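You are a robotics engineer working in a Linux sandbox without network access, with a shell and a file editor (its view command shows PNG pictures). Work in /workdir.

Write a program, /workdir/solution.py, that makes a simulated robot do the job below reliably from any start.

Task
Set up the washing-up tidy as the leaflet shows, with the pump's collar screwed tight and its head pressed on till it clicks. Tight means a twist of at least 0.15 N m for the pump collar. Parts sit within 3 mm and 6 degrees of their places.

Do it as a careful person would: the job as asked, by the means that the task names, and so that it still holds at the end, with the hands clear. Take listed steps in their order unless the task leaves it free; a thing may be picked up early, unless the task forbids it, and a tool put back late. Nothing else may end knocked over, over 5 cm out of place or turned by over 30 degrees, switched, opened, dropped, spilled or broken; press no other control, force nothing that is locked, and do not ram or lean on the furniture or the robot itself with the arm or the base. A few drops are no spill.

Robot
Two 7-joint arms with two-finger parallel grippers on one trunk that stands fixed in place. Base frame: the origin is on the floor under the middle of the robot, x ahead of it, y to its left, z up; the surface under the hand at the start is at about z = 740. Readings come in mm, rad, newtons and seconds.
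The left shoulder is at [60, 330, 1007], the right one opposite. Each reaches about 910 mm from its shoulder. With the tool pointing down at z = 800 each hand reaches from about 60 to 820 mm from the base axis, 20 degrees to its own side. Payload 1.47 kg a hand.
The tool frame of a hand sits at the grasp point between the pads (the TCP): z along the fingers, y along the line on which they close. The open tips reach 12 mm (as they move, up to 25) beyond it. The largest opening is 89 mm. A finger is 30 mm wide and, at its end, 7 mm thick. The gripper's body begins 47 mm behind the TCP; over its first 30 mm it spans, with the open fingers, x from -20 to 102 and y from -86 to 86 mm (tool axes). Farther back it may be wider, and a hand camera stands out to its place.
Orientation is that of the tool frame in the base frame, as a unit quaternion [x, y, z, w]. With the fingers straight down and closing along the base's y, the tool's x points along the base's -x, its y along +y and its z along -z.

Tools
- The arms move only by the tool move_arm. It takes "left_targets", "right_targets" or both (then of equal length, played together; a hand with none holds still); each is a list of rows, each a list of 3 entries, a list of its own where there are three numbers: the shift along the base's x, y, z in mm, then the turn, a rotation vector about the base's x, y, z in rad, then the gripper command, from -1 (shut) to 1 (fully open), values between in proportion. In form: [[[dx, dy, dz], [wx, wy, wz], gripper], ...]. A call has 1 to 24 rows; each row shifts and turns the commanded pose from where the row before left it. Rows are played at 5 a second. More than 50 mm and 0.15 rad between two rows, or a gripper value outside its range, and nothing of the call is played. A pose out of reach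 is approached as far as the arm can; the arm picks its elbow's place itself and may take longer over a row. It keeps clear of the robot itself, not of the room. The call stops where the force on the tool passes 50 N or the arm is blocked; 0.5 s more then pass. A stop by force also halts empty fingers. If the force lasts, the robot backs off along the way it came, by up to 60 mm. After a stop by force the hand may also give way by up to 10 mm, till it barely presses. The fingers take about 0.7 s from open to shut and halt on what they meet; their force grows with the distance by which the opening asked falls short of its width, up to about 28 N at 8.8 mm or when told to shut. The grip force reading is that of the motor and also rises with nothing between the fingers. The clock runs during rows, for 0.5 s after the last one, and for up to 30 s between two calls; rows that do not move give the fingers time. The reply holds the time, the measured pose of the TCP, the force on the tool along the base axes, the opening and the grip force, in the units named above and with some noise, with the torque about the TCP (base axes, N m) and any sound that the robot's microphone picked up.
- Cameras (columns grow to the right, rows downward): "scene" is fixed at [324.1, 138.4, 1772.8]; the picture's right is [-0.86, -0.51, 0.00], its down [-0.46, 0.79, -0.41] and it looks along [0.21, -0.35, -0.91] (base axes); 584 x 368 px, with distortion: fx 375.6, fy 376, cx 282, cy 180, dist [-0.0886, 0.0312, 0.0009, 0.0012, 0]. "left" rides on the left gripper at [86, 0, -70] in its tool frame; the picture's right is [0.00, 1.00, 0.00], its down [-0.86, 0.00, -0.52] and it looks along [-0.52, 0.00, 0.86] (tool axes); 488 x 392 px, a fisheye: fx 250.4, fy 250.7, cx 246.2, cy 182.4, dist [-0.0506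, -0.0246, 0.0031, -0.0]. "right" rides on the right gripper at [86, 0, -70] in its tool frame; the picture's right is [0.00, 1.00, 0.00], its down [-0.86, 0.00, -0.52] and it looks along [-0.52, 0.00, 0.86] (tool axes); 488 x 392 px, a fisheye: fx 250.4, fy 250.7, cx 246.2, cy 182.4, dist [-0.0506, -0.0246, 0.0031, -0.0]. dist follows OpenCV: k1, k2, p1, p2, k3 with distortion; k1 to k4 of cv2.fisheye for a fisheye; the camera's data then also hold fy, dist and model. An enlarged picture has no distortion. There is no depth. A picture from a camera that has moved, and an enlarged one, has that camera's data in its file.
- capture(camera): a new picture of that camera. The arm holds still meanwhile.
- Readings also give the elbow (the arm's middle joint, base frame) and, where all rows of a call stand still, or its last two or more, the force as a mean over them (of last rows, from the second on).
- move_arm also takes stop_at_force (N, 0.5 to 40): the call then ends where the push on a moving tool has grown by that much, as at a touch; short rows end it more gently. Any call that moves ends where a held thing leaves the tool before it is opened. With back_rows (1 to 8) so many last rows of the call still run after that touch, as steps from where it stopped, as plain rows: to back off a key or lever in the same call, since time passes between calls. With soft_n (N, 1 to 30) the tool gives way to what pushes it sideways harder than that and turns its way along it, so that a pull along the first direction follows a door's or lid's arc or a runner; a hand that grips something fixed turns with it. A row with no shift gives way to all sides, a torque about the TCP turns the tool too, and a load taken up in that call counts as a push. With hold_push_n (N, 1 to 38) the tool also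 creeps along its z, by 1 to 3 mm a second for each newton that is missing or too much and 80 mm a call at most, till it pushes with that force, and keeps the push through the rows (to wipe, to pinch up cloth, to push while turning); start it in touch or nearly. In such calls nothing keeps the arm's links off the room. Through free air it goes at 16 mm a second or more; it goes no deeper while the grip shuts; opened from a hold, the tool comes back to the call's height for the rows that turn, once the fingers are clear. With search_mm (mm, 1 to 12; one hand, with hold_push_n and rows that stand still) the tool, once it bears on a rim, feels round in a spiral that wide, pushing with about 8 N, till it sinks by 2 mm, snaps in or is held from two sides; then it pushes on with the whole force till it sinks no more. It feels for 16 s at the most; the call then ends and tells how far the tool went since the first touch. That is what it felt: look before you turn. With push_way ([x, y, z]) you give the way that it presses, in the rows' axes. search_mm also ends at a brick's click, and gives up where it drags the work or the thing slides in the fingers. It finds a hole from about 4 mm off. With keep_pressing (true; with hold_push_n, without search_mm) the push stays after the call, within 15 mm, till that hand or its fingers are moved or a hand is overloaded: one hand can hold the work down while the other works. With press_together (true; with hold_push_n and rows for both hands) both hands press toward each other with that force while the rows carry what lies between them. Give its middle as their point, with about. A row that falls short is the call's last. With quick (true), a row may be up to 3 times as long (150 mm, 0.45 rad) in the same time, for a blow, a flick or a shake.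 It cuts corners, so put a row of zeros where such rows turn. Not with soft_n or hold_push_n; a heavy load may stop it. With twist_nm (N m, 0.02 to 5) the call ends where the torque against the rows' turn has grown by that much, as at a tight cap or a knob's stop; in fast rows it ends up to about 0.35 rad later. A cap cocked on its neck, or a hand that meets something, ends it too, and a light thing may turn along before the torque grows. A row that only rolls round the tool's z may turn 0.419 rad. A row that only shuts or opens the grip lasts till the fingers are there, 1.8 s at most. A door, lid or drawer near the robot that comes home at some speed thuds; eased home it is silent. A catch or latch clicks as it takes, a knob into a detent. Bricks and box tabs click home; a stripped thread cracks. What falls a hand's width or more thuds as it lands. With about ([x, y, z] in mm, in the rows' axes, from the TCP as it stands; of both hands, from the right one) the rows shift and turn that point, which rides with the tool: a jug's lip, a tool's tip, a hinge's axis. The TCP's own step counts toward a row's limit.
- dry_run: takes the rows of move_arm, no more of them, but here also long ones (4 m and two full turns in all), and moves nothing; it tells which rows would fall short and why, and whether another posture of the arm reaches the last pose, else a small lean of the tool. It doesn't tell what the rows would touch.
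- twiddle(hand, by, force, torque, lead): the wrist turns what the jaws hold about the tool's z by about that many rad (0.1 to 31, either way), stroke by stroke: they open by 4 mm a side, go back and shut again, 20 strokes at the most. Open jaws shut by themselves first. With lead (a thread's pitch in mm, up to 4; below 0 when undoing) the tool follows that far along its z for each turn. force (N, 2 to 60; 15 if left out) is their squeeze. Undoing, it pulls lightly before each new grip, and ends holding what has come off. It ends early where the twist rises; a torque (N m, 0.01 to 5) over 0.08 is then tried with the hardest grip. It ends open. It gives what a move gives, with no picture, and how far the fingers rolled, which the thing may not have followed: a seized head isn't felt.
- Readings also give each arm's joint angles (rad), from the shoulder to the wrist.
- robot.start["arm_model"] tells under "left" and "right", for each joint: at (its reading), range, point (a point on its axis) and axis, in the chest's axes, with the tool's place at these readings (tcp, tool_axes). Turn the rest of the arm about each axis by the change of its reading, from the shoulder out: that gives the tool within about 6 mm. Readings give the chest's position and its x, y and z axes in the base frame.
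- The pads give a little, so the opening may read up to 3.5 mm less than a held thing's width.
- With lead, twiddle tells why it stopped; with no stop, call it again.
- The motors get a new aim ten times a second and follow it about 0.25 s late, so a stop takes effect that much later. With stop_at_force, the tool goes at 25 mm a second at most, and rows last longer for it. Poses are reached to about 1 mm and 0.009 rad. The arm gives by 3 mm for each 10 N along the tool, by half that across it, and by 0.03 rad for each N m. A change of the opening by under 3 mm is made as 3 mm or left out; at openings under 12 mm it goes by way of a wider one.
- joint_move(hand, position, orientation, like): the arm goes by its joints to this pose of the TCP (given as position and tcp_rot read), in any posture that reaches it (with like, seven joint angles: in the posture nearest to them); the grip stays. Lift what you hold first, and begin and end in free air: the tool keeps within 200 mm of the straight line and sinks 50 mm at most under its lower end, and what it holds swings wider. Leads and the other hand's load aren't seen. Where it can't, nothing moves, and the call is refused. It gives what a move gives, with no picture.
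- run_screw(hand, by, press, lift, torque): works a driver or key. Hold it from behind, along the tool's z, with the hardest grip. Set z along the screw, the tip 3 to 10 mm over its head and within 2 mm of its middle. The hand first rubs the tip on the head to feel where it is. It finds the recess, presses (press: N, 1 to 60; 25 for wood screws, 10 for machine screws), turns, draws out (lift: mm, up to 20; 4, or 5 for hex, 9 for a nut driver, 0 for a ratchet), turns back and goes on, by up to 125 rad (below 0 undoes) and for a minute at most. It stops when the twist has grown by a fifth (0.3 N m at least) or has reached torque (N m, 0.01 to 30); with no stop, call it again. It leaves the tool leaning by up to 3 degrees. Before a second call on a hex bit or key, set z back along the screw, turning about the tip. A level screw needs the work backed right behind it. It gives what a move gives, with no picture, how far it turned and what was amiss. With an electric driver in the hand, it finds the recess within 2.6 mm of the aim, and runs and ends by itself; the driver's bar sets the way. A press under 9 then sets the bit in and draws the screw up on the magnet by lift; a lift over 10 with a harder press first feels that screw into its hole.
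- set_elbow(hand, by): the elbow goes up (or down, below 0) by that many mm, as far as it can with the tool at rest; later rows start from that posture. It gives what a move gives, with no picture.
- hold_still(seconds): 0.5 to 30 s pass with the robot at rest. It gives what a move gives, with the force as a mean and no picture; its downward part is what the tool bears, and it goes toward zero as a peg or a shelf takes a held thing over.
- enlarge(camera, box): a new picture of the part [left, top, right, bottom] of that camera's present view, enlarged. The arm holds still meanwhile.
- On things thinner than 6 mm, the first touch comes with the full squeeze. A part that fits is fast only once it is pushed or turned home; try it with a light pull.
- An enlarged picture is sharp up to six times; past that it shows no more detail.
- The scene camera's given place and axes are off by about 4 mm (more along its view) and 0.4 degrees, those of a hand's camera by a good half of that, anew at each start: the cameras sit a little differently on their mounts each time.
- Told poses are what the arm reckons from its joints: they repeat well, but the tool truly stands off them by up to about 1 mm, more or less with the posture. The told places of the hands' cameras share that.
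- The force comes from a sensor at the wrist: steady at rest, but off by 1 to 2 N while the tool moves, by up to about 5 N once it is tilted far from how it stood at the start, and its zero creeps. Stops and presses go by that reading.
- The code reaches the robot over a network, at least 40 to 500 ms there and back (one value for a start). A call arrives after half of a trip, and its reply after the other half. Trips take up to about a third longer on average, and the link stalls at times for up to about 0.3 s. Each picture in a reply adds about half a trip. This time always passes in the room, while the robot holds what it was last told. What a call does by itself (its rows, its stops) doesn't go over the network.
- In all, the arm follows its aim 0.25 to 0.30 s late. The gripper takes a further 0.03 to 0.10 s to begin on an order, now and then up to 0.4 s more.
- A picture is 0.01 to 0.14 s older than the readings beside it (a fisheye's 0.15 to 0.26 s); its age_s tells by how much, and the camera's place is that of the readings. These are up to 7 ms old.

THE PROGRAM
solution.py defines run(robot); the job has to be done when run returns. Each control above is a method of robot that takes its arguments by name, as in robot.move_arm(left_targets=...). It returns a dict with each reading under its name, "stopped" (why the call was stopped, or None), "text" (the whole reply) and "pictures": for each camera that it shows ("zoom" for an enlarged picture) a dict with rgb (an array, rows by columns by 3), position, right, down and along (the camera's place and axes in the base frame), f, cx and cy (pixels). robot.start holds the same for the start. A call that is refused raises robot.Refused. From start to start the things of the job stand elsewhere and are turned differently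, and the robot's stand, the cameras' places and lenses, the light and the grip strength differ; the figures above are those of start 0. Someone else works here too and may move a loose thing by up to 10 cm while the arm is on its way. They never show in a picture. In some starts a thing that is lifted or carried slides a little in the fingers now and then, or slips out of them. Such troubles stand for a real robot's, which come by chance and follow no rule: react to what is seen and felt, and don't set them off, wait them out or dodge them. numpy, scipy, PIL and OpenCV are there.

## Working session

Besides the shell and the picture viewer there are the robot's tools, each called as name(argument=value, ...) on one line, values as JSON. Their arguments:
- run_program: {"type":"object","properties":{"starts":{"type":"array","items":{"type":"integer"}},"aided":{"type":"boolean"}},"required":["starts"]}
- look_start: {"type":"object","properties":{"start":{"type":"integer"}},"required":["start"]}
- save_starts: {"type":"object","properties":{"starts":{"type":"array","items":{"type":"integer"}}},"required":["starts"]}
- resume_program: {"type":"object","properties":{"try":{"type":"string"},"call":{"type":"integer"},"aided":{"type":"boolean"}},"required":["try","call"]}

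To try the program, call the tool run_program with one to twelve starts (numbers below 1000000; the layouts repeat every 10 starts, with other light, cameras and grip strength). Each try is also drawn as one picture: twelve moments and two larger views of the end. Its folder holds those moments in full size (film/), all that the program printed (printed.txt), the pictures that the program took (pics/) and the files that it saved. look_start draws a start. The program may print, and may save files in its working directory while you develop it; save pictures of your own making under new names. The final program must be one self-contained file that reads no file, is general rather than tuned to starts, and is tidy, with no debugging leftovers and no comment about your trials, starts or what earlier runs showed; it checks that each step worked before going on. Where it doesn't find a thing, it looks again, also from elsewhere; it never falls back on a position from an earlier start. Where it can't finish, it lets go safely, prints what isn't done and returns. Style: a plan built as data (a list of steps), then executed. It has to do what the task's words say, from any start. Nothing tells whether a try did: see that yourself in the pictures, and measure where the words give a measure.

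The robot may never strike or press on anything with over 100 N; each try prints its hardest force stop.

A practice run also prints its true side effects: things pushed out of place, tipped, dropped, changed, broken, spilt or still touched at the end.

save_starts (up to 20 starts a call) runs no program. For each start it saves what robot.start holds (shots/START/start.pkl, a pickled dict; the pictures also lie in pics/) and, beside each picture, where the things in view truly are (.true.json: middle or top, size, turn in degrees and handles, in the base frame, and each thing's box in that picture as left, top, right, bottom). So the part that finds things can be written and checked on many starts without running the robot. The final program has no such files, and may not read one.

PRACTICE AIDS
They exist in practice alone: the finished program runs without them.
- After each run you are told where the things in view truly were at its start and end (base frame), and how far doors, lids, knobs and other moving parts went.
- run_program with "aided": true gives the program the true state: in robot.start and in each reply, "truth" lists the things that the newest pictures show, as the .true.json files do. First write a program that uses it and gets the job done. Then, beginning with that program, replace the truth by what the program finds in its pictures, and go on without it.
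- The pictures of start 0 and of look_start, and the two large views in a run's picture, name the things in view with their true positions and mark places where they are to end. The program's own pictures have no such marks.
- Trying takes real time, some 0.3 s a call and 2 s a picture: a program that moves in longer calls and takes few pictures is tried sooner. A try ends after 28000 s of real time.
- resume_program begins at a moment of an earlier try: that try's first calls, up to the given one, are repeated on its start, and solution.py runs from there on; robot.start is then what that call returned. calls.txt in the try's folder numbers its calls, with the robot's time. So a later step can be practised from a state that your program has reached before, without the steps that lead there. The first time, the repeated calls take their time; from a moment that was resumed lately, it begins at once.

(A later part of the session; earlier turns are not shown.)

run_program(starts=[140,141,142,143,144,145,146,147,148,149], aided=false)

```text
start 140: the program ran to its end; ended at 782 s after 413 calls; force stops 0; side effects: none; picture: runs/056_start140/film.png
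truly, at the start (base frame, mm): sponge cradle middle [460.0, -304.0, 771.0], turned 124.0 degrees; brush dish middle [616.0, -305.0, 763.0], turned -90.0 degrees; palm brush middle [766.0, -261.0, 773.0], turned -93.0 degrees; square flask middle [546.0, 151.0, 810.0], turned -166.0 degrees; pump barrel middle [651.0, 95.0, 823.0], turned -90.0 degrees; cloth rail middle [704.0, -100.0, 823.0], turned -90.0 degrees; pump collar middle [803.0, -93.0, 749.0], turned -58.0 degrees; pump head middle [748.0, 75.0, 751.0], turned -24.0 degrees; red tape gun middle [390.0, 644.0, 769.0], turned 10.0 degrees; tidy tray middle [561.0, -90.0, 762.0], turned -90.0 degrees
truly, at the end (base frame, mm): sponge cradle middle [549.0, -90.0, 780.0], turned 90.0 degrees; brush dish middle [548.0, -172.0, 772.0], turned -168.0 degrees; palm brush middle [546.0, -173.0, 800.0], turned 6.0 degrees; square flask middle [561.0, -8.0, 819.0], turned -180.0 degrees; pump barrel middle [561.0, -7.0, 843.0], turned -14.0 degrees; cloth rail middle [598.0, -125.0, 828.0], turned 90.0 degrees; pump collar middle [561.0, -8.0, 876.0], turned 13.0 degrees; pump head middle [561.0, -25.0, 914.0], turned -90.0 degrees
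The washing-up tidy is set up.

start 141: the program ran to its end; ended at 972 s after 419 calls; force stops 0; side effects: none; picture: runs/056_start141/film.png
truly, at the start (base frame, mm): sponge cradle middle [492.0, -235.0, 771.0], turned 97.0 degrees; brush dish middle [616.0, -205.0, 763.0], turned -90.0 degrees; palm brush middle [698.0, -176.0, 786.0], turned -84.0 degrees; square flask middle [585.0, 205.0, 810.0], turned -5.0 degrees; pump barrel middle [651.0, 195.0, 823.0], turned -90.0 degrees; cloth rail middle [704.0, 0.0, 823.0], turned -90.0 degrees; pump collar middle [742.0, 175.0, 749.0], turned 40.0 degrees; pump head middle [672.0, 29.0, 761.0], turned 88.0 degrees; tidy tray middle [561.0, 10.0, 762.0], turned -90.0 degrees; tidy parts board middle [586.0, 10.0, 767.0], turned -90.0 degrees
truly, at the end (base frame, mm): sponge cradle middle [549.0, 11.0, 780.0], turned 90.0 degrees; brush dish middle [549.0, -71.0, 772.0], turned 165.0 degrees; palm brush middle [549.0, -71.0, 800.0], turned 80.0 degrees; square flask middle [561.0, 92.0, 819.0], turned 1.0 degrees; pump barrel middle [561.0, 92.0, 843.0], turned -117.0 degrees; cloth rail middle [598.0, -25.0, 828.0], turned -90.0 degrees; pump collar middle [561.0, 92.0, 876.0], turned 80.0 degrees; pump head middle [561.0, 75.0, 914.0], turned -90.0 degrees
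The washing-up tidy is set up.

start 142: the program ran to its end; ended at 883 s after 469 calls; force stops 0; side effects: none; picture: runs/056_start142/film.png
truly, at the start (base frame, mm): sponge cradle middle [466.0, -341.0, 771.0], turned -111.0 degrees; brush dish middle [601.0, -260.0, 763.0], turned 168.0 degrees; palm brush middle [768.0, -261.0, 779.0], turned -13.0 degrees; square flask middle [561.0, 264.0, 766.0], turned -159.0 degrees; pump barrel middle [651.0, 95.0, 823.0], turned -90.0 degrees; cloth rail middle [704.0, -100.0, 823.0], turned -90.0 degrees; pump collar middle [688.0, -201.0, 759.0], turned 108.0 degrees; pump head middle [666.0, -62.0, 761.0], turned -90.0 degrees; tidy tray middle [561.0, -90.0, 762.0], turned -90.0 degrees; tidy parts board middle [586.0, -90.0, 767.0], turned -90.0 degrees
truly, at the end (base frame, mm): sponge cradle middle [548.0, -89.0, 780.0], turned 90.0 degrees; brush dish middle [549.0, -171.0, 772.0], turned -95.0 degrees; palm brush middle [549.0, -171.0, 800.0], turned 116.0 degrees; square flask middle [561.0, -8.0, 819.0], turned 1.0 degrees; pump barrel middle [562.0, -7.0, 843.0], turned -124.0 degrees; cloth rail middle [598.0, -125.0, 828.0], turned -90.0 degrees; pump collar middle [561.0, -8.0, 876.0], turned 78.0 degrees; pump head middle [562.0, -25.0, 914.0], turned -89.0 degrees
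The washing-up tidy is set up.

start 143: the program ran to its end; ended at 732 s after 423 calls; force stops 0; side effects: none; picture: runs/056_start143/film.png
truly, at the start (base frame, mm): sponge cradle middle [427.0, -84.0, 766.0], turned -132.0 degrees; brush dish middle [643.0, -241.0, 763.0], turned 75.0 degrees; palm brush middle [716.0, -176.0, 786.0], turned -117.0 degrees; square flask middle [541.0, 160.0, 810.0], turned -84.0 degrees; pump barrel middle [651.0, 145.0, 823.0], turned -90.0 degrees; cloth rail middle [704.0, -50.0, 823.0], turned -90.0 degrees; pump collar middle [709.0, 119.0, 759.0], turned 129.0 degrees; pump head middle [793.0, 23.0, 751.0], turned -173.0 degrees; tidy tray middle [561.0, -40.0, 762.0], turned -90.0 degrees; tidy parts board middle [586.0, -40.0, 767.0], turned -90.0 degrees
truly, at the end (base frame, mm): sponge cradle middle [548.0, -40.0, 780.0], turned -90.0 degrees; brush dish middle [548.0, -122.0, 772.0], turned 105.0 degrees; palm brush middle [547.0, -122.0, 800.0], turned -13.0 degrees; square flask middle [561.0, 42.0, 819.0], turned 91.0 degrees; pump barrel middle [561.0, 42.0, 843.0], turned -81.0 degrees; cloth rail middle [598.0, -75.0, 828.0], turned 90.0 degrees; pump collar middle [561.0, 42.0, 876.0], turned -127.0 degrees; pump head middle [561.0, 25.0, 914.0], turned -90.0 degrees
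The washing-up tidy is set up.

start 144: the program ran to its end; ended at 904 s after 438 calls; force stops 0; side effects: none; picture: runs/056_start144/film.png
truly, at the start (base frame, mm): sponge cradle middle [538.0, -250.0, 771.0], turned -18.0 degrees; brush dish middle [773.0, 35.0, 753.0], turned 82.0 degrees; palm brush middle [645.0, -180.0, 786.0], turned -32.0 degrees; square flask middle [575.0, 270.0, 810.0], turned -65.0 degrees; pump barrel middle [651.0, 195.0, 823.0], turned -90.0 degrees; cloth rail middle [704.0, 0.0, 823.0], turned -90.0 degrees; pump collar middle [736.0, 138.0, 754.0], turned -104.0 degrees; pump head middle [657.0, 104.0, 761.0], turned -4.0 degrees; tidy tray middle [561.0, 10.0, 762.0], turned -90.0 degrees; tidy parts board middle [586.0, 10.0, 767.0], turned -90.0 degrees
truly, at the end (base frame, mm): sponge cradle middle [548.0, 10.0, 780.0], turned 90.0 degrees; brush dish middle [549.0, -73.0, 772.0], turned -65.0 degrees; palm brush middle [549.0, -72.0, 800.0], turned -18.0 degrees; square flask middle [561.0, 92.0, 819.0], turned 1.0 degrees; pump barrel middle [562.0, 92.0, 843.0], turned -76.0 degrees; cloth rail middle [598.0, -25.0, 828.0], turned -90.0 degrees; pump collar middle [561.0, 92.0, 876.0], turned -129.0 degrees; pump head middle [562.0, 74.0, 914.0], turned -90.0 degrees
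The washing-up tidy is set up.

start 145: the program ran to its end; ended at 923 s after 437 calls; force stops 0; side effects: none; picture: runs/056_start145/film.png
truly, at the start (base frame, mm): sponge cradle middle [481.0, -45.0, 767.0], turned -85.0 degrees; brush dish middle [666.0, -305.0, 763.0], turned -90.0 degrees; palm brush middle [745.0, -281.0, 786.0], turned -127.0 degrees; square flask middle [638.0, 88.0, 810.0], turned 23.0 degrees; pump barrel middle [701.0, 95.0, 823.0], turned -90.0 degrees; cloth rail middle [754.0, -100.0, 823.0], turned -90.0 degrees; pump collar middle [711.0, -160.0, 759.0], turned -88.0 degrees; pump head middle [876.0, -21.0, 751.0], turned -7.0 degrees; tidy tray middle [611.0, -90.0, 762.0], turned -90.0 degrees
truly, at the end (base frame, mm): sponge cradle middle [598.0, -90.0, 780.0], turned -90.0 degrees; brush dish middle [599.0, -172.0, 772.0], turned -15.0 degrees; palm brush middle [599.0, -172.0, 800.0], turned 122.0 degrees; square flask middle [611.0, -8.0, 819.0], turned 91.0 degrees; pump barrel middle [611.0, -8.0, 843.0], turned -114.0 degrees; cloth rail middle [568.0, 143.0, 753.0], turned 0.0 degrees; pump collar middle [611.0, -8.0, 876.0], turned -139.0 degrees; pump head middle [957.0, -7.0, 751.0], turned -9.0 degrees
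press the pump head on till it clicks: the pump head is not where it was
press the pump head on till it clicks: there is no way to move the pump head
press the pump head on till it clicks: there is no way to move the pump head
press the pump head on till it clicks: there is no way to move the pump head
press the pump head on till it clicks: there is no way to move the pump head
press the pump head on till it clicks: there is no way to move the pump head
press the pump head on till it clicks: there is no way to move the pump head
press the pump head on till it clicks: there is no way to move the pump head
Not done: press the pump head on till it clicks; point the spout at the cradle; stand the cloth rail in its holes; set the cloth rail upright; check that all still sits; draw the hands back

start 146: the program ran to its end; ended at 1966 s after 1059 calls; force stops 0; side effects: tidy board is still touched; picture: runs/056_start146/film.png
truly, at the start (base frame, mm): sponge cradle middle [479.0, -146.0, 771.0], turned -129.0 degrees; brush dish middle [616.0, -155.0, 763.0], turned -90.0 degrees; palm brush middle [689.0, -70.0, 786.0], turned -99.0 degrees; square flask middle [569.0, 290.0, 810.0], turned -84.0 degrees; pump barrel middle [651.0, 245.0, 823.0], turned -90.0 degrees; cloth rail middle [704.0, 50.0, 823.0], turned -90.0 degrees; pump collar middle [707.0, 265.0, 759.0], turned 93.0 degrees; pump head middle [789.0, 45.0, 751.0], turned 120.0 degrees; tidy tray middle [561.0, 60.0, 762.0], turned -90.0 degrees; tidy parts board middle [586.0, 60.0, 767.0], turned -90.0 degrees
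truly, at the end (base frame, mm): sponge cradle middle [137.0, -115.0, 771.0], turned -159.0 degrees; brush dish middle [250.0, -191.0, 763.0], turned -120.0 degrees; palm brush middle [356.0, -154.0, 786.0], turned -129.0 degrees; square flask middle [432.0, 217.0, 810.0], turned -115.0 degrees; pump barrel middle [480.0, 137.0, 823.0], turned -120.0 degrees; cloth rail middle [427.0, -58.0, 823.0], turned -120.0 degrees; pump collar middle [538.0, 126.0, 759.0], turned 62.0 degrees; pump head middle [789.0, 45.0, 751.0], turned 120.0 degrees
set the sponge cradle into the middle pocket: the sponge cradle is not where it was
set the sponge cradle into the middle pocket: the sponge cradle is not to be found
set the sponge cradle into the middle pocket: the sponge cradle is not to be found
set the sponge cradle into the middle pocket: the sponge cradle is not to be found
set the sponge cradle into the middle pocket: the sponge cradle is not to be found
set the sponge cradle into the middle pocket: the sponge cradle is not to be found
set the sponge cradle into the middle pocket: the sponge cradle is not to be found
set the sponge cradle into the middle pocket: the sponge cradle is not to be found
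Not done: set the sponge cradle into the middle pocket; set the brush dish into the round pocket; stand the brush in its dish; stand the flask in the square pocket; hang the pump barrel in the flask; screw the collar on tight; press the pump head on till it clicks; point the spout at the cradle; stand the cloth rail in its holes; set the cloth rail upright; check that all still sits; draw the hands back

start 147: the program ran to its end; ended at 692 s after 393 calls; force stops 0; side effects: none; picture: runs/056_start147/film.png
truly, at the start (base frame, mm): sponge cradle middle [424.0, -158.0, 766.0], turned -159.0 degrees; brush dish middle [616.0, -255.0, 763.0], turned -90.0 degrees; palm brush middle [680.0, -238.0, 786.0], turned -85.0 degrees; square flask middle [625.0, 314.0, 766.0], turned 121.0 degrees; pump barrel middle [651.0, 145.0, 823.0], turned -90.0 degrees; cloth rail middle [704.0, -50.0, 823.0], turned -90.0 degrees; pump collar middle [789.0, 20.0, 749.0], turned -152.0 degrees; pump head middle [715.0, 156.0, 761.0], turned -70.0 degrees; red tape gun middle [390.0, 694.0, 769.0], turned 10.0 degrees; tidy tray middle [561.0, -40.0, 762.0], turned -90.0 degrees; tidy parts board middle [586.0, -40.0, 767.0], turned -90.0 degrees
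truly, at the end (base frame, mm): sponge cradle middle [549.0, -40.0, 780.0], turned 90.0 degrees; brush dish middle [549.0, -122.0, 772.0], turned -22.0 degrees; palm brush middle [549.0, -122.0, 800.0], turned -45.0 degrees; square flask middle [562.0, 42.0, 819.0], turned 91.0 degrees; pump barrel middle [561.0, 42.0, 843.0], turned -46.0 degrees; cloth rail middle [598.0, -75.0, 828.0], turned 90.0 degrees; pump collar middle [562.0, 42.0, 876.0], turned 61.0 degrees; pump head middle [561.0, 24.0, 914.0], turned -90.0 degrees
The washing-up tidy is set up.

start 148: the program ran to its end; ended at 906 s after 459 calls; force stops 0; side effects: none; picture: runs/056_start148/film.png
truly, at the start (base frame, mm): sponge cradle middle [489.0, -425.0, 766.0], turned -47.0 degrees; brush dish middle [718.0, -357.0, 763.0], turned 129.0 degrees; palm brush middle [765.0, -246.0, 778.0], turned -94.0 degrees; square flask middle [576.0, 22.0, 810.0], turned -85.0 degrees; pump barrel middle [651.0, 45.0, 823.0], turned -90.0 degrees; cloth rail middle [704.0, -150.0, 823.0], turned -90.0 degrees; pump collar middle [746.0, 65.0, 749.0], turned -171.0 degrees; pump head middle [663.0, -200.0, 761.0], turned 109.0 degrees; tidy tray middle [561.0, -140.0, 762.0], turned -90.0 degrees; tidy parts board middle [586.0, -140.0, 767.0], turned -90.0 degrees
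truly, at the end (base frame, mm): sponge cradle middle [548.0, -140.0, 780.0], turned -90.0 degrees; brush dish middle [549.0, -222.0, 772.0], turned -164.0 degrees; palm brush middle [549.0, -222.0, 800.0], turned 34.0 degrees; square flask middle [562.0, -58.0, 819.0], turned 0.0 degrees; pump barrel middle [561.0, -58.0, 843.0], turned 120.0 degrees; cloth rail middle [598.0, -175.0, 828.0], turned -90.0 degrees; pump collar middle [562.0, -58.0, 876.0], turned -130.0 degrees; pump head middle [561.0, -76.0, 914.0], turned -90.0 degrees; tidy tray middle [561.0, -140.0, 762.0], turned -90.0 degrees; red tape gun middle [390.0, 594.0, 769.0], turned 10.0 degrees
The washing-up tidy is set up.

start 149: the program ran to its end; ended at 816 s after 424 calls; force stops 0; side effects: none; picture: runs/056_start149/film.png
truly, at the start (base frame, mm): sponge cradle middle [444.0, 2.0, 770.0], turned -113.0 degrees; brush dish middle [616.0, -205.0, 763.0], turned -90.0 degrees; palm brush middle [671.0, -140.0, 786.0], turned -90.0 degrees; square flask middle [629.0, 370.0, 766.0], turned 75.0 degrees; pump barrel middle [651.0, 195.0, 823.0], turned -90.0 degrees; cloth rail middle [704.0, 0.0, 823.0], turned -90.0 degrees; pump collar middle [709.0, 212.0, 759.0], turned -3.0 degrees; pump head middle [666.0, 37.0, 761.0], turned -90.0 degrees; tidy tray middle [561.0, 10.0, 762.0], turned -90.0 degrees; tidy parts board middle [586.0, 10.0, 767.0], turned -90.0 degrees
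truly, at the end (base frame, mm): sponge cradle middle [549.0, 11.0, 780.0], turned 90.0 degrees; brush dish middle [549.0, -72.0, 772.0], turned 119.0 degrees; palm brush middle [549.0, -72.0, 800.0], turned -93.0 degrees; square flask middle [561.0, 92.0, 819.0], turned 91.0 degrees; pump barrel middle [561.0, 92.0, 843.0], turned 91.0 degrees; cloth rail middle [598.0, -25.0, 828.0], turned -90.0 degrees; pump collar middle [561.0, 92.0, 876.0], turned -3.0 degrees; pump head middle [561.0, 75.0, 914.0], turned -90.0 degrees
The washing-up tidy is set up.
```

```bash
cd /workdir && head -60 runs/056_start146/log.txt | cut -c1-260; sed -n 85,135p runs/056_start146/calls.txt | awk '{printf "%s:%s:%s  ", $1,$2,$4} END {print ""}'; ls runs/056_start146/film
```

```text
start
STEP 0 find the tray and the parts call 0 t None cpu 1
   [0] BAD board mid [588.   60.6 759.6] tilt 0.3 yaw -90.1 score 0.57 C 0.53 [0.57 0.58] share [1.   0.94] moved -1.0 {t0 s0.57 C0.53 g1710 c0.77}
   [1] tray mid [565.6  62.2 752.2] tilt 0.4 yaw -90.0 score 0.61 C 0.58 [0.61 0.63] share [1. 1.] moved -1.0 
   [2] leaflet mid [ 842.8 -224.3  864.9] tilt 1.5 yaw -86.7 score 0.52 C 0.45 [0.49 0.56] share [0.83 0.89] moved -1.0 
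   [3] BAD board mid [587.8  58.9 760.4] tilt 0.4 yaw 90.0 score 0.49 C 0.51 [0.46 0.44 0.59 0.49] share [1.   0.94 1.   1.  ] moved -1.0 {t0 s0.49 C0.51 g2715 c0.62}
   [4] board mid [588.2  58.8 760.7] tilt 0.3 yaw 89.9 score 0.50 C 0.56 [0.47 0.43 0.59 0.48 0.45 0.58] share [1.   0.93 1.   1.   1.   1.  ] moved -1.0 
   [5] tray mid [561.6  61.1 752. ] tilt 0.1 yaw -90.1 score 0.59 C 0.62 [0.58 0.59 0.62 0.69 0.51 0.59] share [1. 1. 1. 1. 1. 1.] moved 4.1 
   mount [-1.16 -0.77 -4.06  0.41  0.13 -0.28]
   mount [-1.14 -4.08  4.48  0.06  0.13  0.35]
   [6] board mid [593.   63.1 764.8] tilt 0.9 yaw 89.7 score 0.38 C 0.42 [0.23 0.22 0.32 0.33 0.75 0.56] share [0.65 0.33 0.41 0.76 0.44 0.34] moved 6.9 
   [7] leaflet mid [ 837.8 -229.7  871.2] tilt 0.2 yaw -86.4 score 0.50 C 0.61 [0.42 0.74 0.2  0.14 0.   0.  ] share [0.16 0.63 0.34 0.05 0.   0.  ] moved 7.4 
  seek pump barrel [([865.0, -9.0, 753.0], 0.26), ([865.0, -2.0, 753.0], 0.23), ([849.0, -3.0, 755.0], 0.22)]
   [8] BAD pump barrel mid [ 523.3 -118.8  819. ] tilt 0.9 yaw 88.3 score 0.09 C 0.04 [0.11 0.06] share [0.84 0.86] moved -1.0 {t1 s0.09 C0.04 g-74 c0.27}
   [9] BAD pump barrel mid [863.2 -13.2 753.4] tilt 91.4 yaw -49.1 score 0.20 C 0.05 [0.15 0.26] share [1.   0.85] moved -1.0 {t91 s0.20 C0.05 g-11 c0.97 | t85 s0.25 C0.01 g25 c0.98 | t84 s0.24 C0.02 g20 c0.98 | t84 s0.24 C0.02 g21 c0.97 | t84 s0.23 C0.03 g10 
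   [10] BAD pump barrel mid [841.4  -8.5 759. ] tilt 101.8 yaw 86.7 score 0.17 C 0.01 [0.19 0.15] share [1.   0.97] moved -1.0 {t102 s0.17 C0.01 g-36 c0.94 | t84 s0.21 C0.02 g-8 c0.88 | t85 s0.16 C0.02 g-39 c0.93 | t84 s0.20 C0.01 g-16 c0.96 | t84 s0.20 C0.01 
  seek cloth rail [([748.0, 25.0, 814.0], 0.21), ([822.0, 57.0, 750.0], 0.18), ([740.0, -409.0, 817.0], 0.18)]
   [11] BAD cloth rail mid [476.2  73.5 821.4] tilt 3.9 yaw 91.1 score 0.13 C 0.02 [0.03 0.22] share [0.78 0.82] moved -1.0 {t4 s0.13 C0.02 g-87 c0.34 | t90 s0.19 C0.01 g-34 c0.51 | t71 s0.17 C0.11 g-35 c0.39 | t90 s0.24 C0.02 g27 c0.35 | t89 s0.21 C0.16 g-1 c
   [12] BAD cloth rail mid [743.2  24.  810.3] tilt 136.6 yaw 72.8 score 0.11 C 0.07 [0.09 0.14] share [1.   0.99] moved -1.0 {t137 s0.11 C0.07 g-134 c0.66 | t149 s0.19 C0.06 g-26 c0.78 | t90 s0.20 C0.03 g-18 c0.69 | t90 s0.30 C0.04 g119 c0.66 | t90 s0.20 C0.0
   [13] BAD cloth rail mid [825.7  48.7 747.7] tilt 90.0 yaw -0.2 score 0.37 C 0.04 [0.22 0.43] share [0.33 1.  ] moved -1.0 {t90 s0.37 C0.04 g154 c0.86 | t90 s0.23 C0.04 g14 c0.87 | t90 s0.24 C0.04 g27 c0.82 | t90 s0.21 C0.02 g-2 c0.86 | t94 s0.24 C0.04 g24 c
  seek flask [([574.0, 295.0, 812.0], 0.28), ([748.0, 161.0, 776.0], 0.19), ([817.0, 72.0, 769.0], 0.15)]
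   [14] BAD flask mid [570.6 288.2 809.6] tilt 0.6 yaw -170.7 score 0.30 C 0.15 [0.37 0.24] share [0.94 1.  ] moved -1.0 {t1 s0.30 C0.15 g76 c0.84 | t0 s0.29 C0.16 g71 c0.82 | t0 s0.25 C0.11 g30 c0.81 | t1 s0.25 C0.15 g29 c0.91 | t95 s0.23 C0.29 g-6 c0.75}
   [15] BAD flask mid [750.6 159.4 772.7] tilt 90.0 yaw 177.6 score 0.11 C 0.04 [0.1  0.11] share [1.   0.99] moved -1.0 {t90 s0.11 C0.04 g-101 c0.91 | t50 s0.24 C0.03 g11 c0.94 | t47 s0.22 C0.04 g-1 c0.95 | t29 s0.14 C0.08 g-51 c0.93 | t90 s0.25 C0.05 g23 c0.
   [16] BAD flask mid [821.2  76.  768.9] tilt 89.1 yaw 117.8 score 0.11 C 0.05 [0.12 0.11] share [1. 1.] moved -1.0 {t89 s0.11 C0.05 g-96 c0.91 | t90 s0.28 C0.25 g30 c0.87 | t94 s0.12 C0.09 g-74 c0.86 | t90 s0.16 C0.15 g-45 c0.82 | t90 s0.17 C0.21 g-43 c0.87}
  seek sponge cradle [([474.0, -152.0, 766.0], 0.23), ([482.0, -165.0, 771.0], 0.21), ([471.0, -163.0, 772.0], 0.19)]
   [17] sponge cradle mid [ 478.5 -146.   762.5] tilt 0.1 yaw -129.1 score 0.52 C 0.33 [0.55 0.52] share [0.92 0.93] moved -1.0 {t0 s0.52 C0.33 g731 c0.87 | t0 s0.50 C0.24 g697 c0.84 | t0 s0.32 C0.10 g252 c0.79 | t141 s0.28 C0.09 g109 c0.80 | t44 s0.23 C0.09 g
   [18] BAD sponge cradle mid [693.2 -15.2 772.9] tilt 6.8 yaw -84.8 score 0.13 C 0.09 [0.14 0.12] share [1. 1.] moved -1.0 {t7 s0.13 C0.09 g-239 c0.70 | t93 s0.17 C0.04 g-92 c0.84 | t69 s0.15 C0.02 g-99 c0.79 | t122 s0.24 C0.04 g49 c0.75 | t120 s0.18 C0.07 g-
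   [19] sponge cradle mid [ 479.3 -144.9  762.5] tilt 0.1 yaw 51.0 score 0.54 C 0.31 [0.59 0.51] share [0.9  0.93] moved -1.0 {t0 s0.27 C0.12 g131 c0.83 | t0 s0.53 C0.30 g767 c0.82 | t180 s0.25 C0.08 g85 c0.73 | t0 s0.33 C0.10 g310 c0.74 | t90 s0.19 C0.10 g-49
  seek palm brush [([694.0, -69.0, 782.0], 0.33), ([698.0, -40.0, 770.0], 0.21), ([702.0, -40.0, 769.0], 0.2)]
   [20] palm brush mid [687.  -71.9 781.5] tilt 0.1 yaw 159.4 score 0.59 C 0.47 [0.61 0.58] share [1. 1.] moved -1.0 {t0 s0.61 C0.51 g237 c0.93 | t0 s0.58 C0.44 g217 c0.96}
  seek brush dish [([617.0, -157.0, 758.0], 0.39), ([622.0, -157.0, 772.0], 0.37), ([620.0, -160.0, 771.0], 0.36)]
   [21] brush dish mid [ 613.9 -157.   757.3] tilt 0.2 yaw -93.1 score 0.59 C 0.65 [0.77 0.43] share [1. 1.] moved -1.0 {t180 s0.74 C0.85 g196 c0.79 | t180 s0.77 C0.92 g205 c0.81 | t0 s0.59 C0.65 g235 c0.87 | t122 s0.34 C0.44 g45 c0.88 | t120 s0.39 C0.41 g63 c
  seek pump head [([793.0, 47.0, 751.0], 0.24), ([791.0, 38.0, 750.0], 0.22), ([793.0, 48.0, 751.0], 0.21)]
   [22] pump head mid [784.1  40.5 749.2] tilt 0.0 yaw 119.2 score 0.74 C 0.72 [0.68 0.83] share [0.92 1.  ] moved -1.0 {t0 s0.20 C0.17 g-6 c0.68 | t0 s0.74 C0.70 g199 c0.88 | t0 s0.74 C0.70 g199 c0.88 | t0 s0.58 C0.42 g107 c0.89 | t82 s0.31 C0.21 g37 c0.74}
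  seek pump collar [([713.0, 265.0, 762.0], 0.3), ([828.0, 7.0, 759.0], 0.3), ([849.0, 9.0, 759.0], 0.28)]
   [23] pump collar mid [709.2 259.1 758.8] tilt 0.2 yaw 24.3 score 0.43 C 0.71 [0.75 0.14] share [0.69 0.67] moved -1.0 {t0 s0.42 C0.66 g78 c0.67 | t57 s0.30 C0.23 g22 c0.80 | t1 s0.46 C0.71 g81 c0.76 | t90 s0.28 C0.09 g28 c0.80 | t176 s0.36 C0.47 g78 c0.83}
   [24] BAD board mid [593.1  63.2 765.2] tilt 0.8 yaw 89.7 score 0.29 C 0.44 [0.23 0.18 0.18 0.69 0.32 0.1  0.33 0.06 0.76 0.1  0.56 0.3 ] share [0.58 0.24 0.31 0.12 0.41 0.2  0.72 0.71 0.44 0.47 0.34 0.22] moved 0.5 
   [25] leaflet mid [ 838.4 -222.5  870.3] tilt 0.5 yaw -86.6 score 0.46 C 0.16 [0.42 0.   0.52 0.44 0.42 0.45 0.51 0.   0.   0.   0.   0.  ] share [0.15 0.   0.65 0.54 0.35 0.46 0.05 0.   0.   0.   0.   0.  ] moved 7.4 
  seek pump barrel [([855.0, 2.0, 766.0], 0.21), ([865.0, -2.0, 753.0], 0.2), ([773.0, -357.0, 750.0], 0.2)]
   [26] BAD pump barrel mid [ 527.9 -122.5  819.6] tilt 5.7 yaw 92.0 score 0.13 C 0.07 [0.18 0.08] share [0.84 0.84] moved -1.0 {t6 s0.13 C0.07 g-52 c0.58 | t132 s0.18 C0.23 g-33 c0.47 | t21 s0.13 C0.06 g-59 c0.45 | t86 s0.13 C0.06 g-67 c0.25 | t44 s0.19 C0.15
   [27] BAD pump barrel mid [856.9   0.1 768.2] tilt 68.0 yaw 74.3 score 0.17 C 0.03 [0.13 0.22] share [0.97 1.  ] moved -1.0 {t68 s0.17 C0.03 g-34 c0.96 | t96 s0.20 C0.02 g-13 c0.98 | t90 s0.27 C0.05 g40 c0.98 | t84 s0.15 C0.04 g-46 c0.98 | t60 s0.17 C0.02 g-
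   [28] BAD pump barrel mid [ 776.7 -358.9  749.6] tilt 84.5 yaw -97.9 score 0.16 C 0.03 [0.09 0.22] share [0.58 0.69] moved -1.0 {t85 s0.16 C0.03 g-27 c0.97 | t87 s0.18 C0.03 g-16 c0.98 | t68 s0.20 C0.10 g-4 c0.57 | t85 s0.17 C0.02 g-10 c0.81 | t88 s0.18 C0.0
  seek cloth rail [([819.0, 57.0, 753.0], 0.21), ([817.0, 62.0, 755.0], 0.2), ([781.0, 53.0, 761.0], 0.17)]
   [29] BAD cloth rail mid [475.4  74.9 820.8] tilt 3.8 yaw 91.6 score 0.12 C 0.02 [0.04 0.21] share [0.78 0.81] moved -1.0 {t4 s0.12 C0.02 g-88 c0.37 | t92 s0.25 C0.05 g38 c0.37 | t103 s0.22 C0.15 g15 c0.30 | t94 s0.18 C0.13 g-49 c0.33 | t90 s0.18 C0.11 g-52 
   [30] BAD cloth rail mid [827.2  48.6 748. ] tilt 90.0 yaw -0.2 score 0.38 C 0.05 [0.31 0.41] share [0.31 0.99] moved -1.0 {t90 s0.38 C0.05 g152 c0.86 | t90 s0.24 C0.02 g27 c0.89 | t115 s0.28 C0.18 g51 c0.86 | t90 s0.30 C0.06 g76 c0.86 | t90 s0.26 C0.03 g44 
   [31] BAD cloth rail mid [781.3  43.9 765.3] tilt 90.0 yaw -79.3 score 0.10 C 0.03 [0.09 0.12] share [0.75 0.98] moved -1.0 {t90 s0.10 C0.03 g-138 c0.70 | t88 s0.25 C0.08 g20 c0.81 | t106 s0.18 C0.05 g-43 c0.76 | t93 s0.28 C0.09 g84 c0.67 | t107 s0.19 C0.06 
  seek flask [([574.0, 296.0, 813.0], 0.18), ([574.0, 287.0, 812.0], 0.18), ([566.0, 289.0, 815.0], 0.16)]
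   [32] BAD flask mid [568.6 287.9 811.7] tilt 0.1 yaw -64.1 score 0.24 C 0.12 [0.25 0.23] share [1. 1.] moved -1.0 {t0 s0.24 C0.12 g19 c0.91 | t0 s0.30 C0.15 g76 c0.82 | t1 s0.23 C0.14 g17 c0.91 | t95 s0.24 C0.32 g1 c0.76 | t124 s0.19 C0.12 g-17 c0.97}
   [33] BAD flask mid [741.8  27.9 771.7] tilt 90.0 yaw 150.6 score 0.27 C 0.06 [0.24 0.31] share [0.95 0.98] moved -1.0 {t90 s0.27 C0.06 g44 c0.73 | t90 s0.24 C0.12 g8 c0.70 | t90 s0.22 C0.08 g-2 c0.77 | t90 s0.29 C0.09 g61 c0.72 | t62 s0.21 C0.06 g-2 c0.65}
   [34] BAD flask mid [773.1  30.5 777.2] tilt 90.0 yaw 149.4 score 0.09 C 0.03 [0.06 0.11] share [0.74 1.  ] moved -1.0 {t90 s0.09 C0.03 g-89 c0.77 | t50 s0.22 C0.07 g1 c0.81 | t62 s0.20 C0.03 g-9 c0.81 | t37 s0.17 C0.08 g-25 c0.82 | t90 s0.28 C0.13 g50 c0.84
   [35] BAD board mid [593.8  64.2 764.9] tilt 0.9 yaw 89.8 score 0.29 C 0.45 [0.24 0.1  0.26 0.26 0.41 0.26 0.28 0.12 0.3  0.33 0.06 0.15 0.76 0.11 0.29 0.57 0.31 0.64] share [0.59 0.24 0.33 0.32 0.12 0.43 0.41 0.2  0.27 0.71 0.7  0.61 0.44 0.46 0.69 0.34 0.2
   [36] leaflet mid [ 838.9 -224.6  869.4] tilt 0.2 yaw -86.0 score 0.38 C 0.40 [0.36 0.   0.   0.52 0.59 0.3  0.19 0.37 0.38 0.1  0.   0.28 0.   0.   0.   0.   0.   0.33] share [0.16 0.   0.   0.63 0.53 0.71 0.35 0.48 0.68 0.05 0.   0.44 0.   0.   0.   0.   0
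  seek pump barrel [([858.0, 3.0, 749.0], 0.19), ([838.0, -1.0, 753.0], 0.19), ([850.0, 2.0, 758.0], 0.18)]
   [37] BAD pump barrel mid [ 521.9 -120.9  819. ] tilt 2.9 yaw 89.6 score 0.09 C 0.04 [0.08 0.1 ] share [0.84 0.86] moved -1.0 {t3 s0.09 C0.04 g-74 c0.46}
   [38] BAD pump barrel mid [866.6  -2.1 749.5] tilt 84.5 yaw -61.1 score 0.21 C 0.02 [0.16 0.27] share [1. 1.] moved -1.0 {t85 s0.21 C0.02 g-3 c0.98 | t85 s0.20 C0.01 g-15 c0.98 | t85 s0.18 C0.02 g-26 c0.98 | t84 s0.21 C0.03 g-4 c0.97 | t84 s0.21 C0.01 g-5 c0
   [39] BAD pump barrel mid [ 781.9 -397.9  749.6] tilt 84.5 yaw -96.8 score 0.15 C 0.03 [0.09 0.21] share [0.6  0.71] moved -1.0 {t84 s0.15 C0.03 g-31 c0.95 | t64 s0.24 C0.30 g15 c0.73 | t85 s0.14 C0.03 g-35 c0.97 | t85 s0.27 C0.03 g7 c0.60 | t85 s0.15 C0.05 
  seek cloth rail [([817.0, 60.0, 786.0], 0.16), ([822.0, 60.0, 749.0], 0.16), ([826.0, 55.0, 744.0], 0.16)]
   [40] BAD cloth rail mid [475.6  74.7 820.7] tilt 3.9 yaw 91.6 score 0.12 C 0.03 [0.04 0.2 ] share [0.78 0.81] moved -1.0 {t4 s0.12 C0.03 g-90 c0.36 | t90 s0.28 C0.07 g69 c0.35 | t103 s0.20 C0.17 g-19 c0.29 | t85 s0.22 C0.16 g9 c0.31 | t99 s0.23 C0.19 g17 c0
   [41] BAD cloth rail mid [818.9  53.3 793.9] tilt 115.3 yaw 34.5 score 0.14 C 0.08 [0.06 0.22] share [0.83 1.  ] moved -1.0 {t115 s0.14 C0.08 g-103 c0.82 | t133 s0.40 C0.08 g102 c0.82 | t90 s0.26 C0.03 g-26 c0.82 | t90 s0.29 C0.10 g109 c0.64 | t90 s0.43 C0.4
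   [42] BAD cloth rail mid [817.2  50.7 753.1] tilt 90.0 yaw 4.2 score 0.16 C 0.02 [0.14 0.17] share [0.31 1.  ] moved -1.0 {t90 s0.16 C0.02 g-50 c0.90 | t89 s0.52 C0.10 g204 c0.74 | t134 s0.54 C0.13 g159 c0.81 | t89 s0.43 C0.02 g131 c0.83 | t124 s0.43 C0.09 g
85:158.1:joint_move  86:159.2:hold_still  87:159.3:enlarge  88:159.5:enlarge  89:163.4:joint_move  90:165.3:joint_move  91:166.4:hold_still  92:166.5:enlarge  93:166.7:enlarge  94:170.8:joint_move  95:173.0:joint_move  96:174.2:hold_still  97:174.2:enlarge  98:174.4:enlarge  99:180.9:joint_move  100:183.4:joint_move  101:184.5:hold_still  102:184.6:enlarge  103:184.8:enlarge  104:188.9:joint_move  105:190.3:hold_still  106:190.4:enlarge  107:190.6:enlarge  108:195.3:joint_move  109:196.4:hold_still  110:196.5:enlarge  111:196.7:enlarge  112:205.2:joint_move  113:207.1:joint_move  114:208.2:hold_still  115:208.3:enlarge  116:208.5:enlarge  117:213.4:joint_move  118:215.5:joint_move  119:216.6:hold_still  120:216.7:enlarge  121:217.0:enlarge  122:221.6:joint_move  123:223.7:joint_move  124:224.8:hold_still  125:224.9:enlarge  126:225.1:enlarge  127:231.5:joint_move  128:233.5:joint_move  129:234.6:hold_still  130:234.7:enlarge  131:234.9:enlarge  132:240.1:enlarge  133:240.2:enlarge  134:247.2:enlarge  135:247.4:enlarge  
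00_0s.png
01_60s.png
02_109s.png
03_163s.png
04_263s.png
05_413s.png
06_655s.png
07_887s.png
08_1110s.png
09_1303s.png
10_1606s.png
11_1966s.png
```

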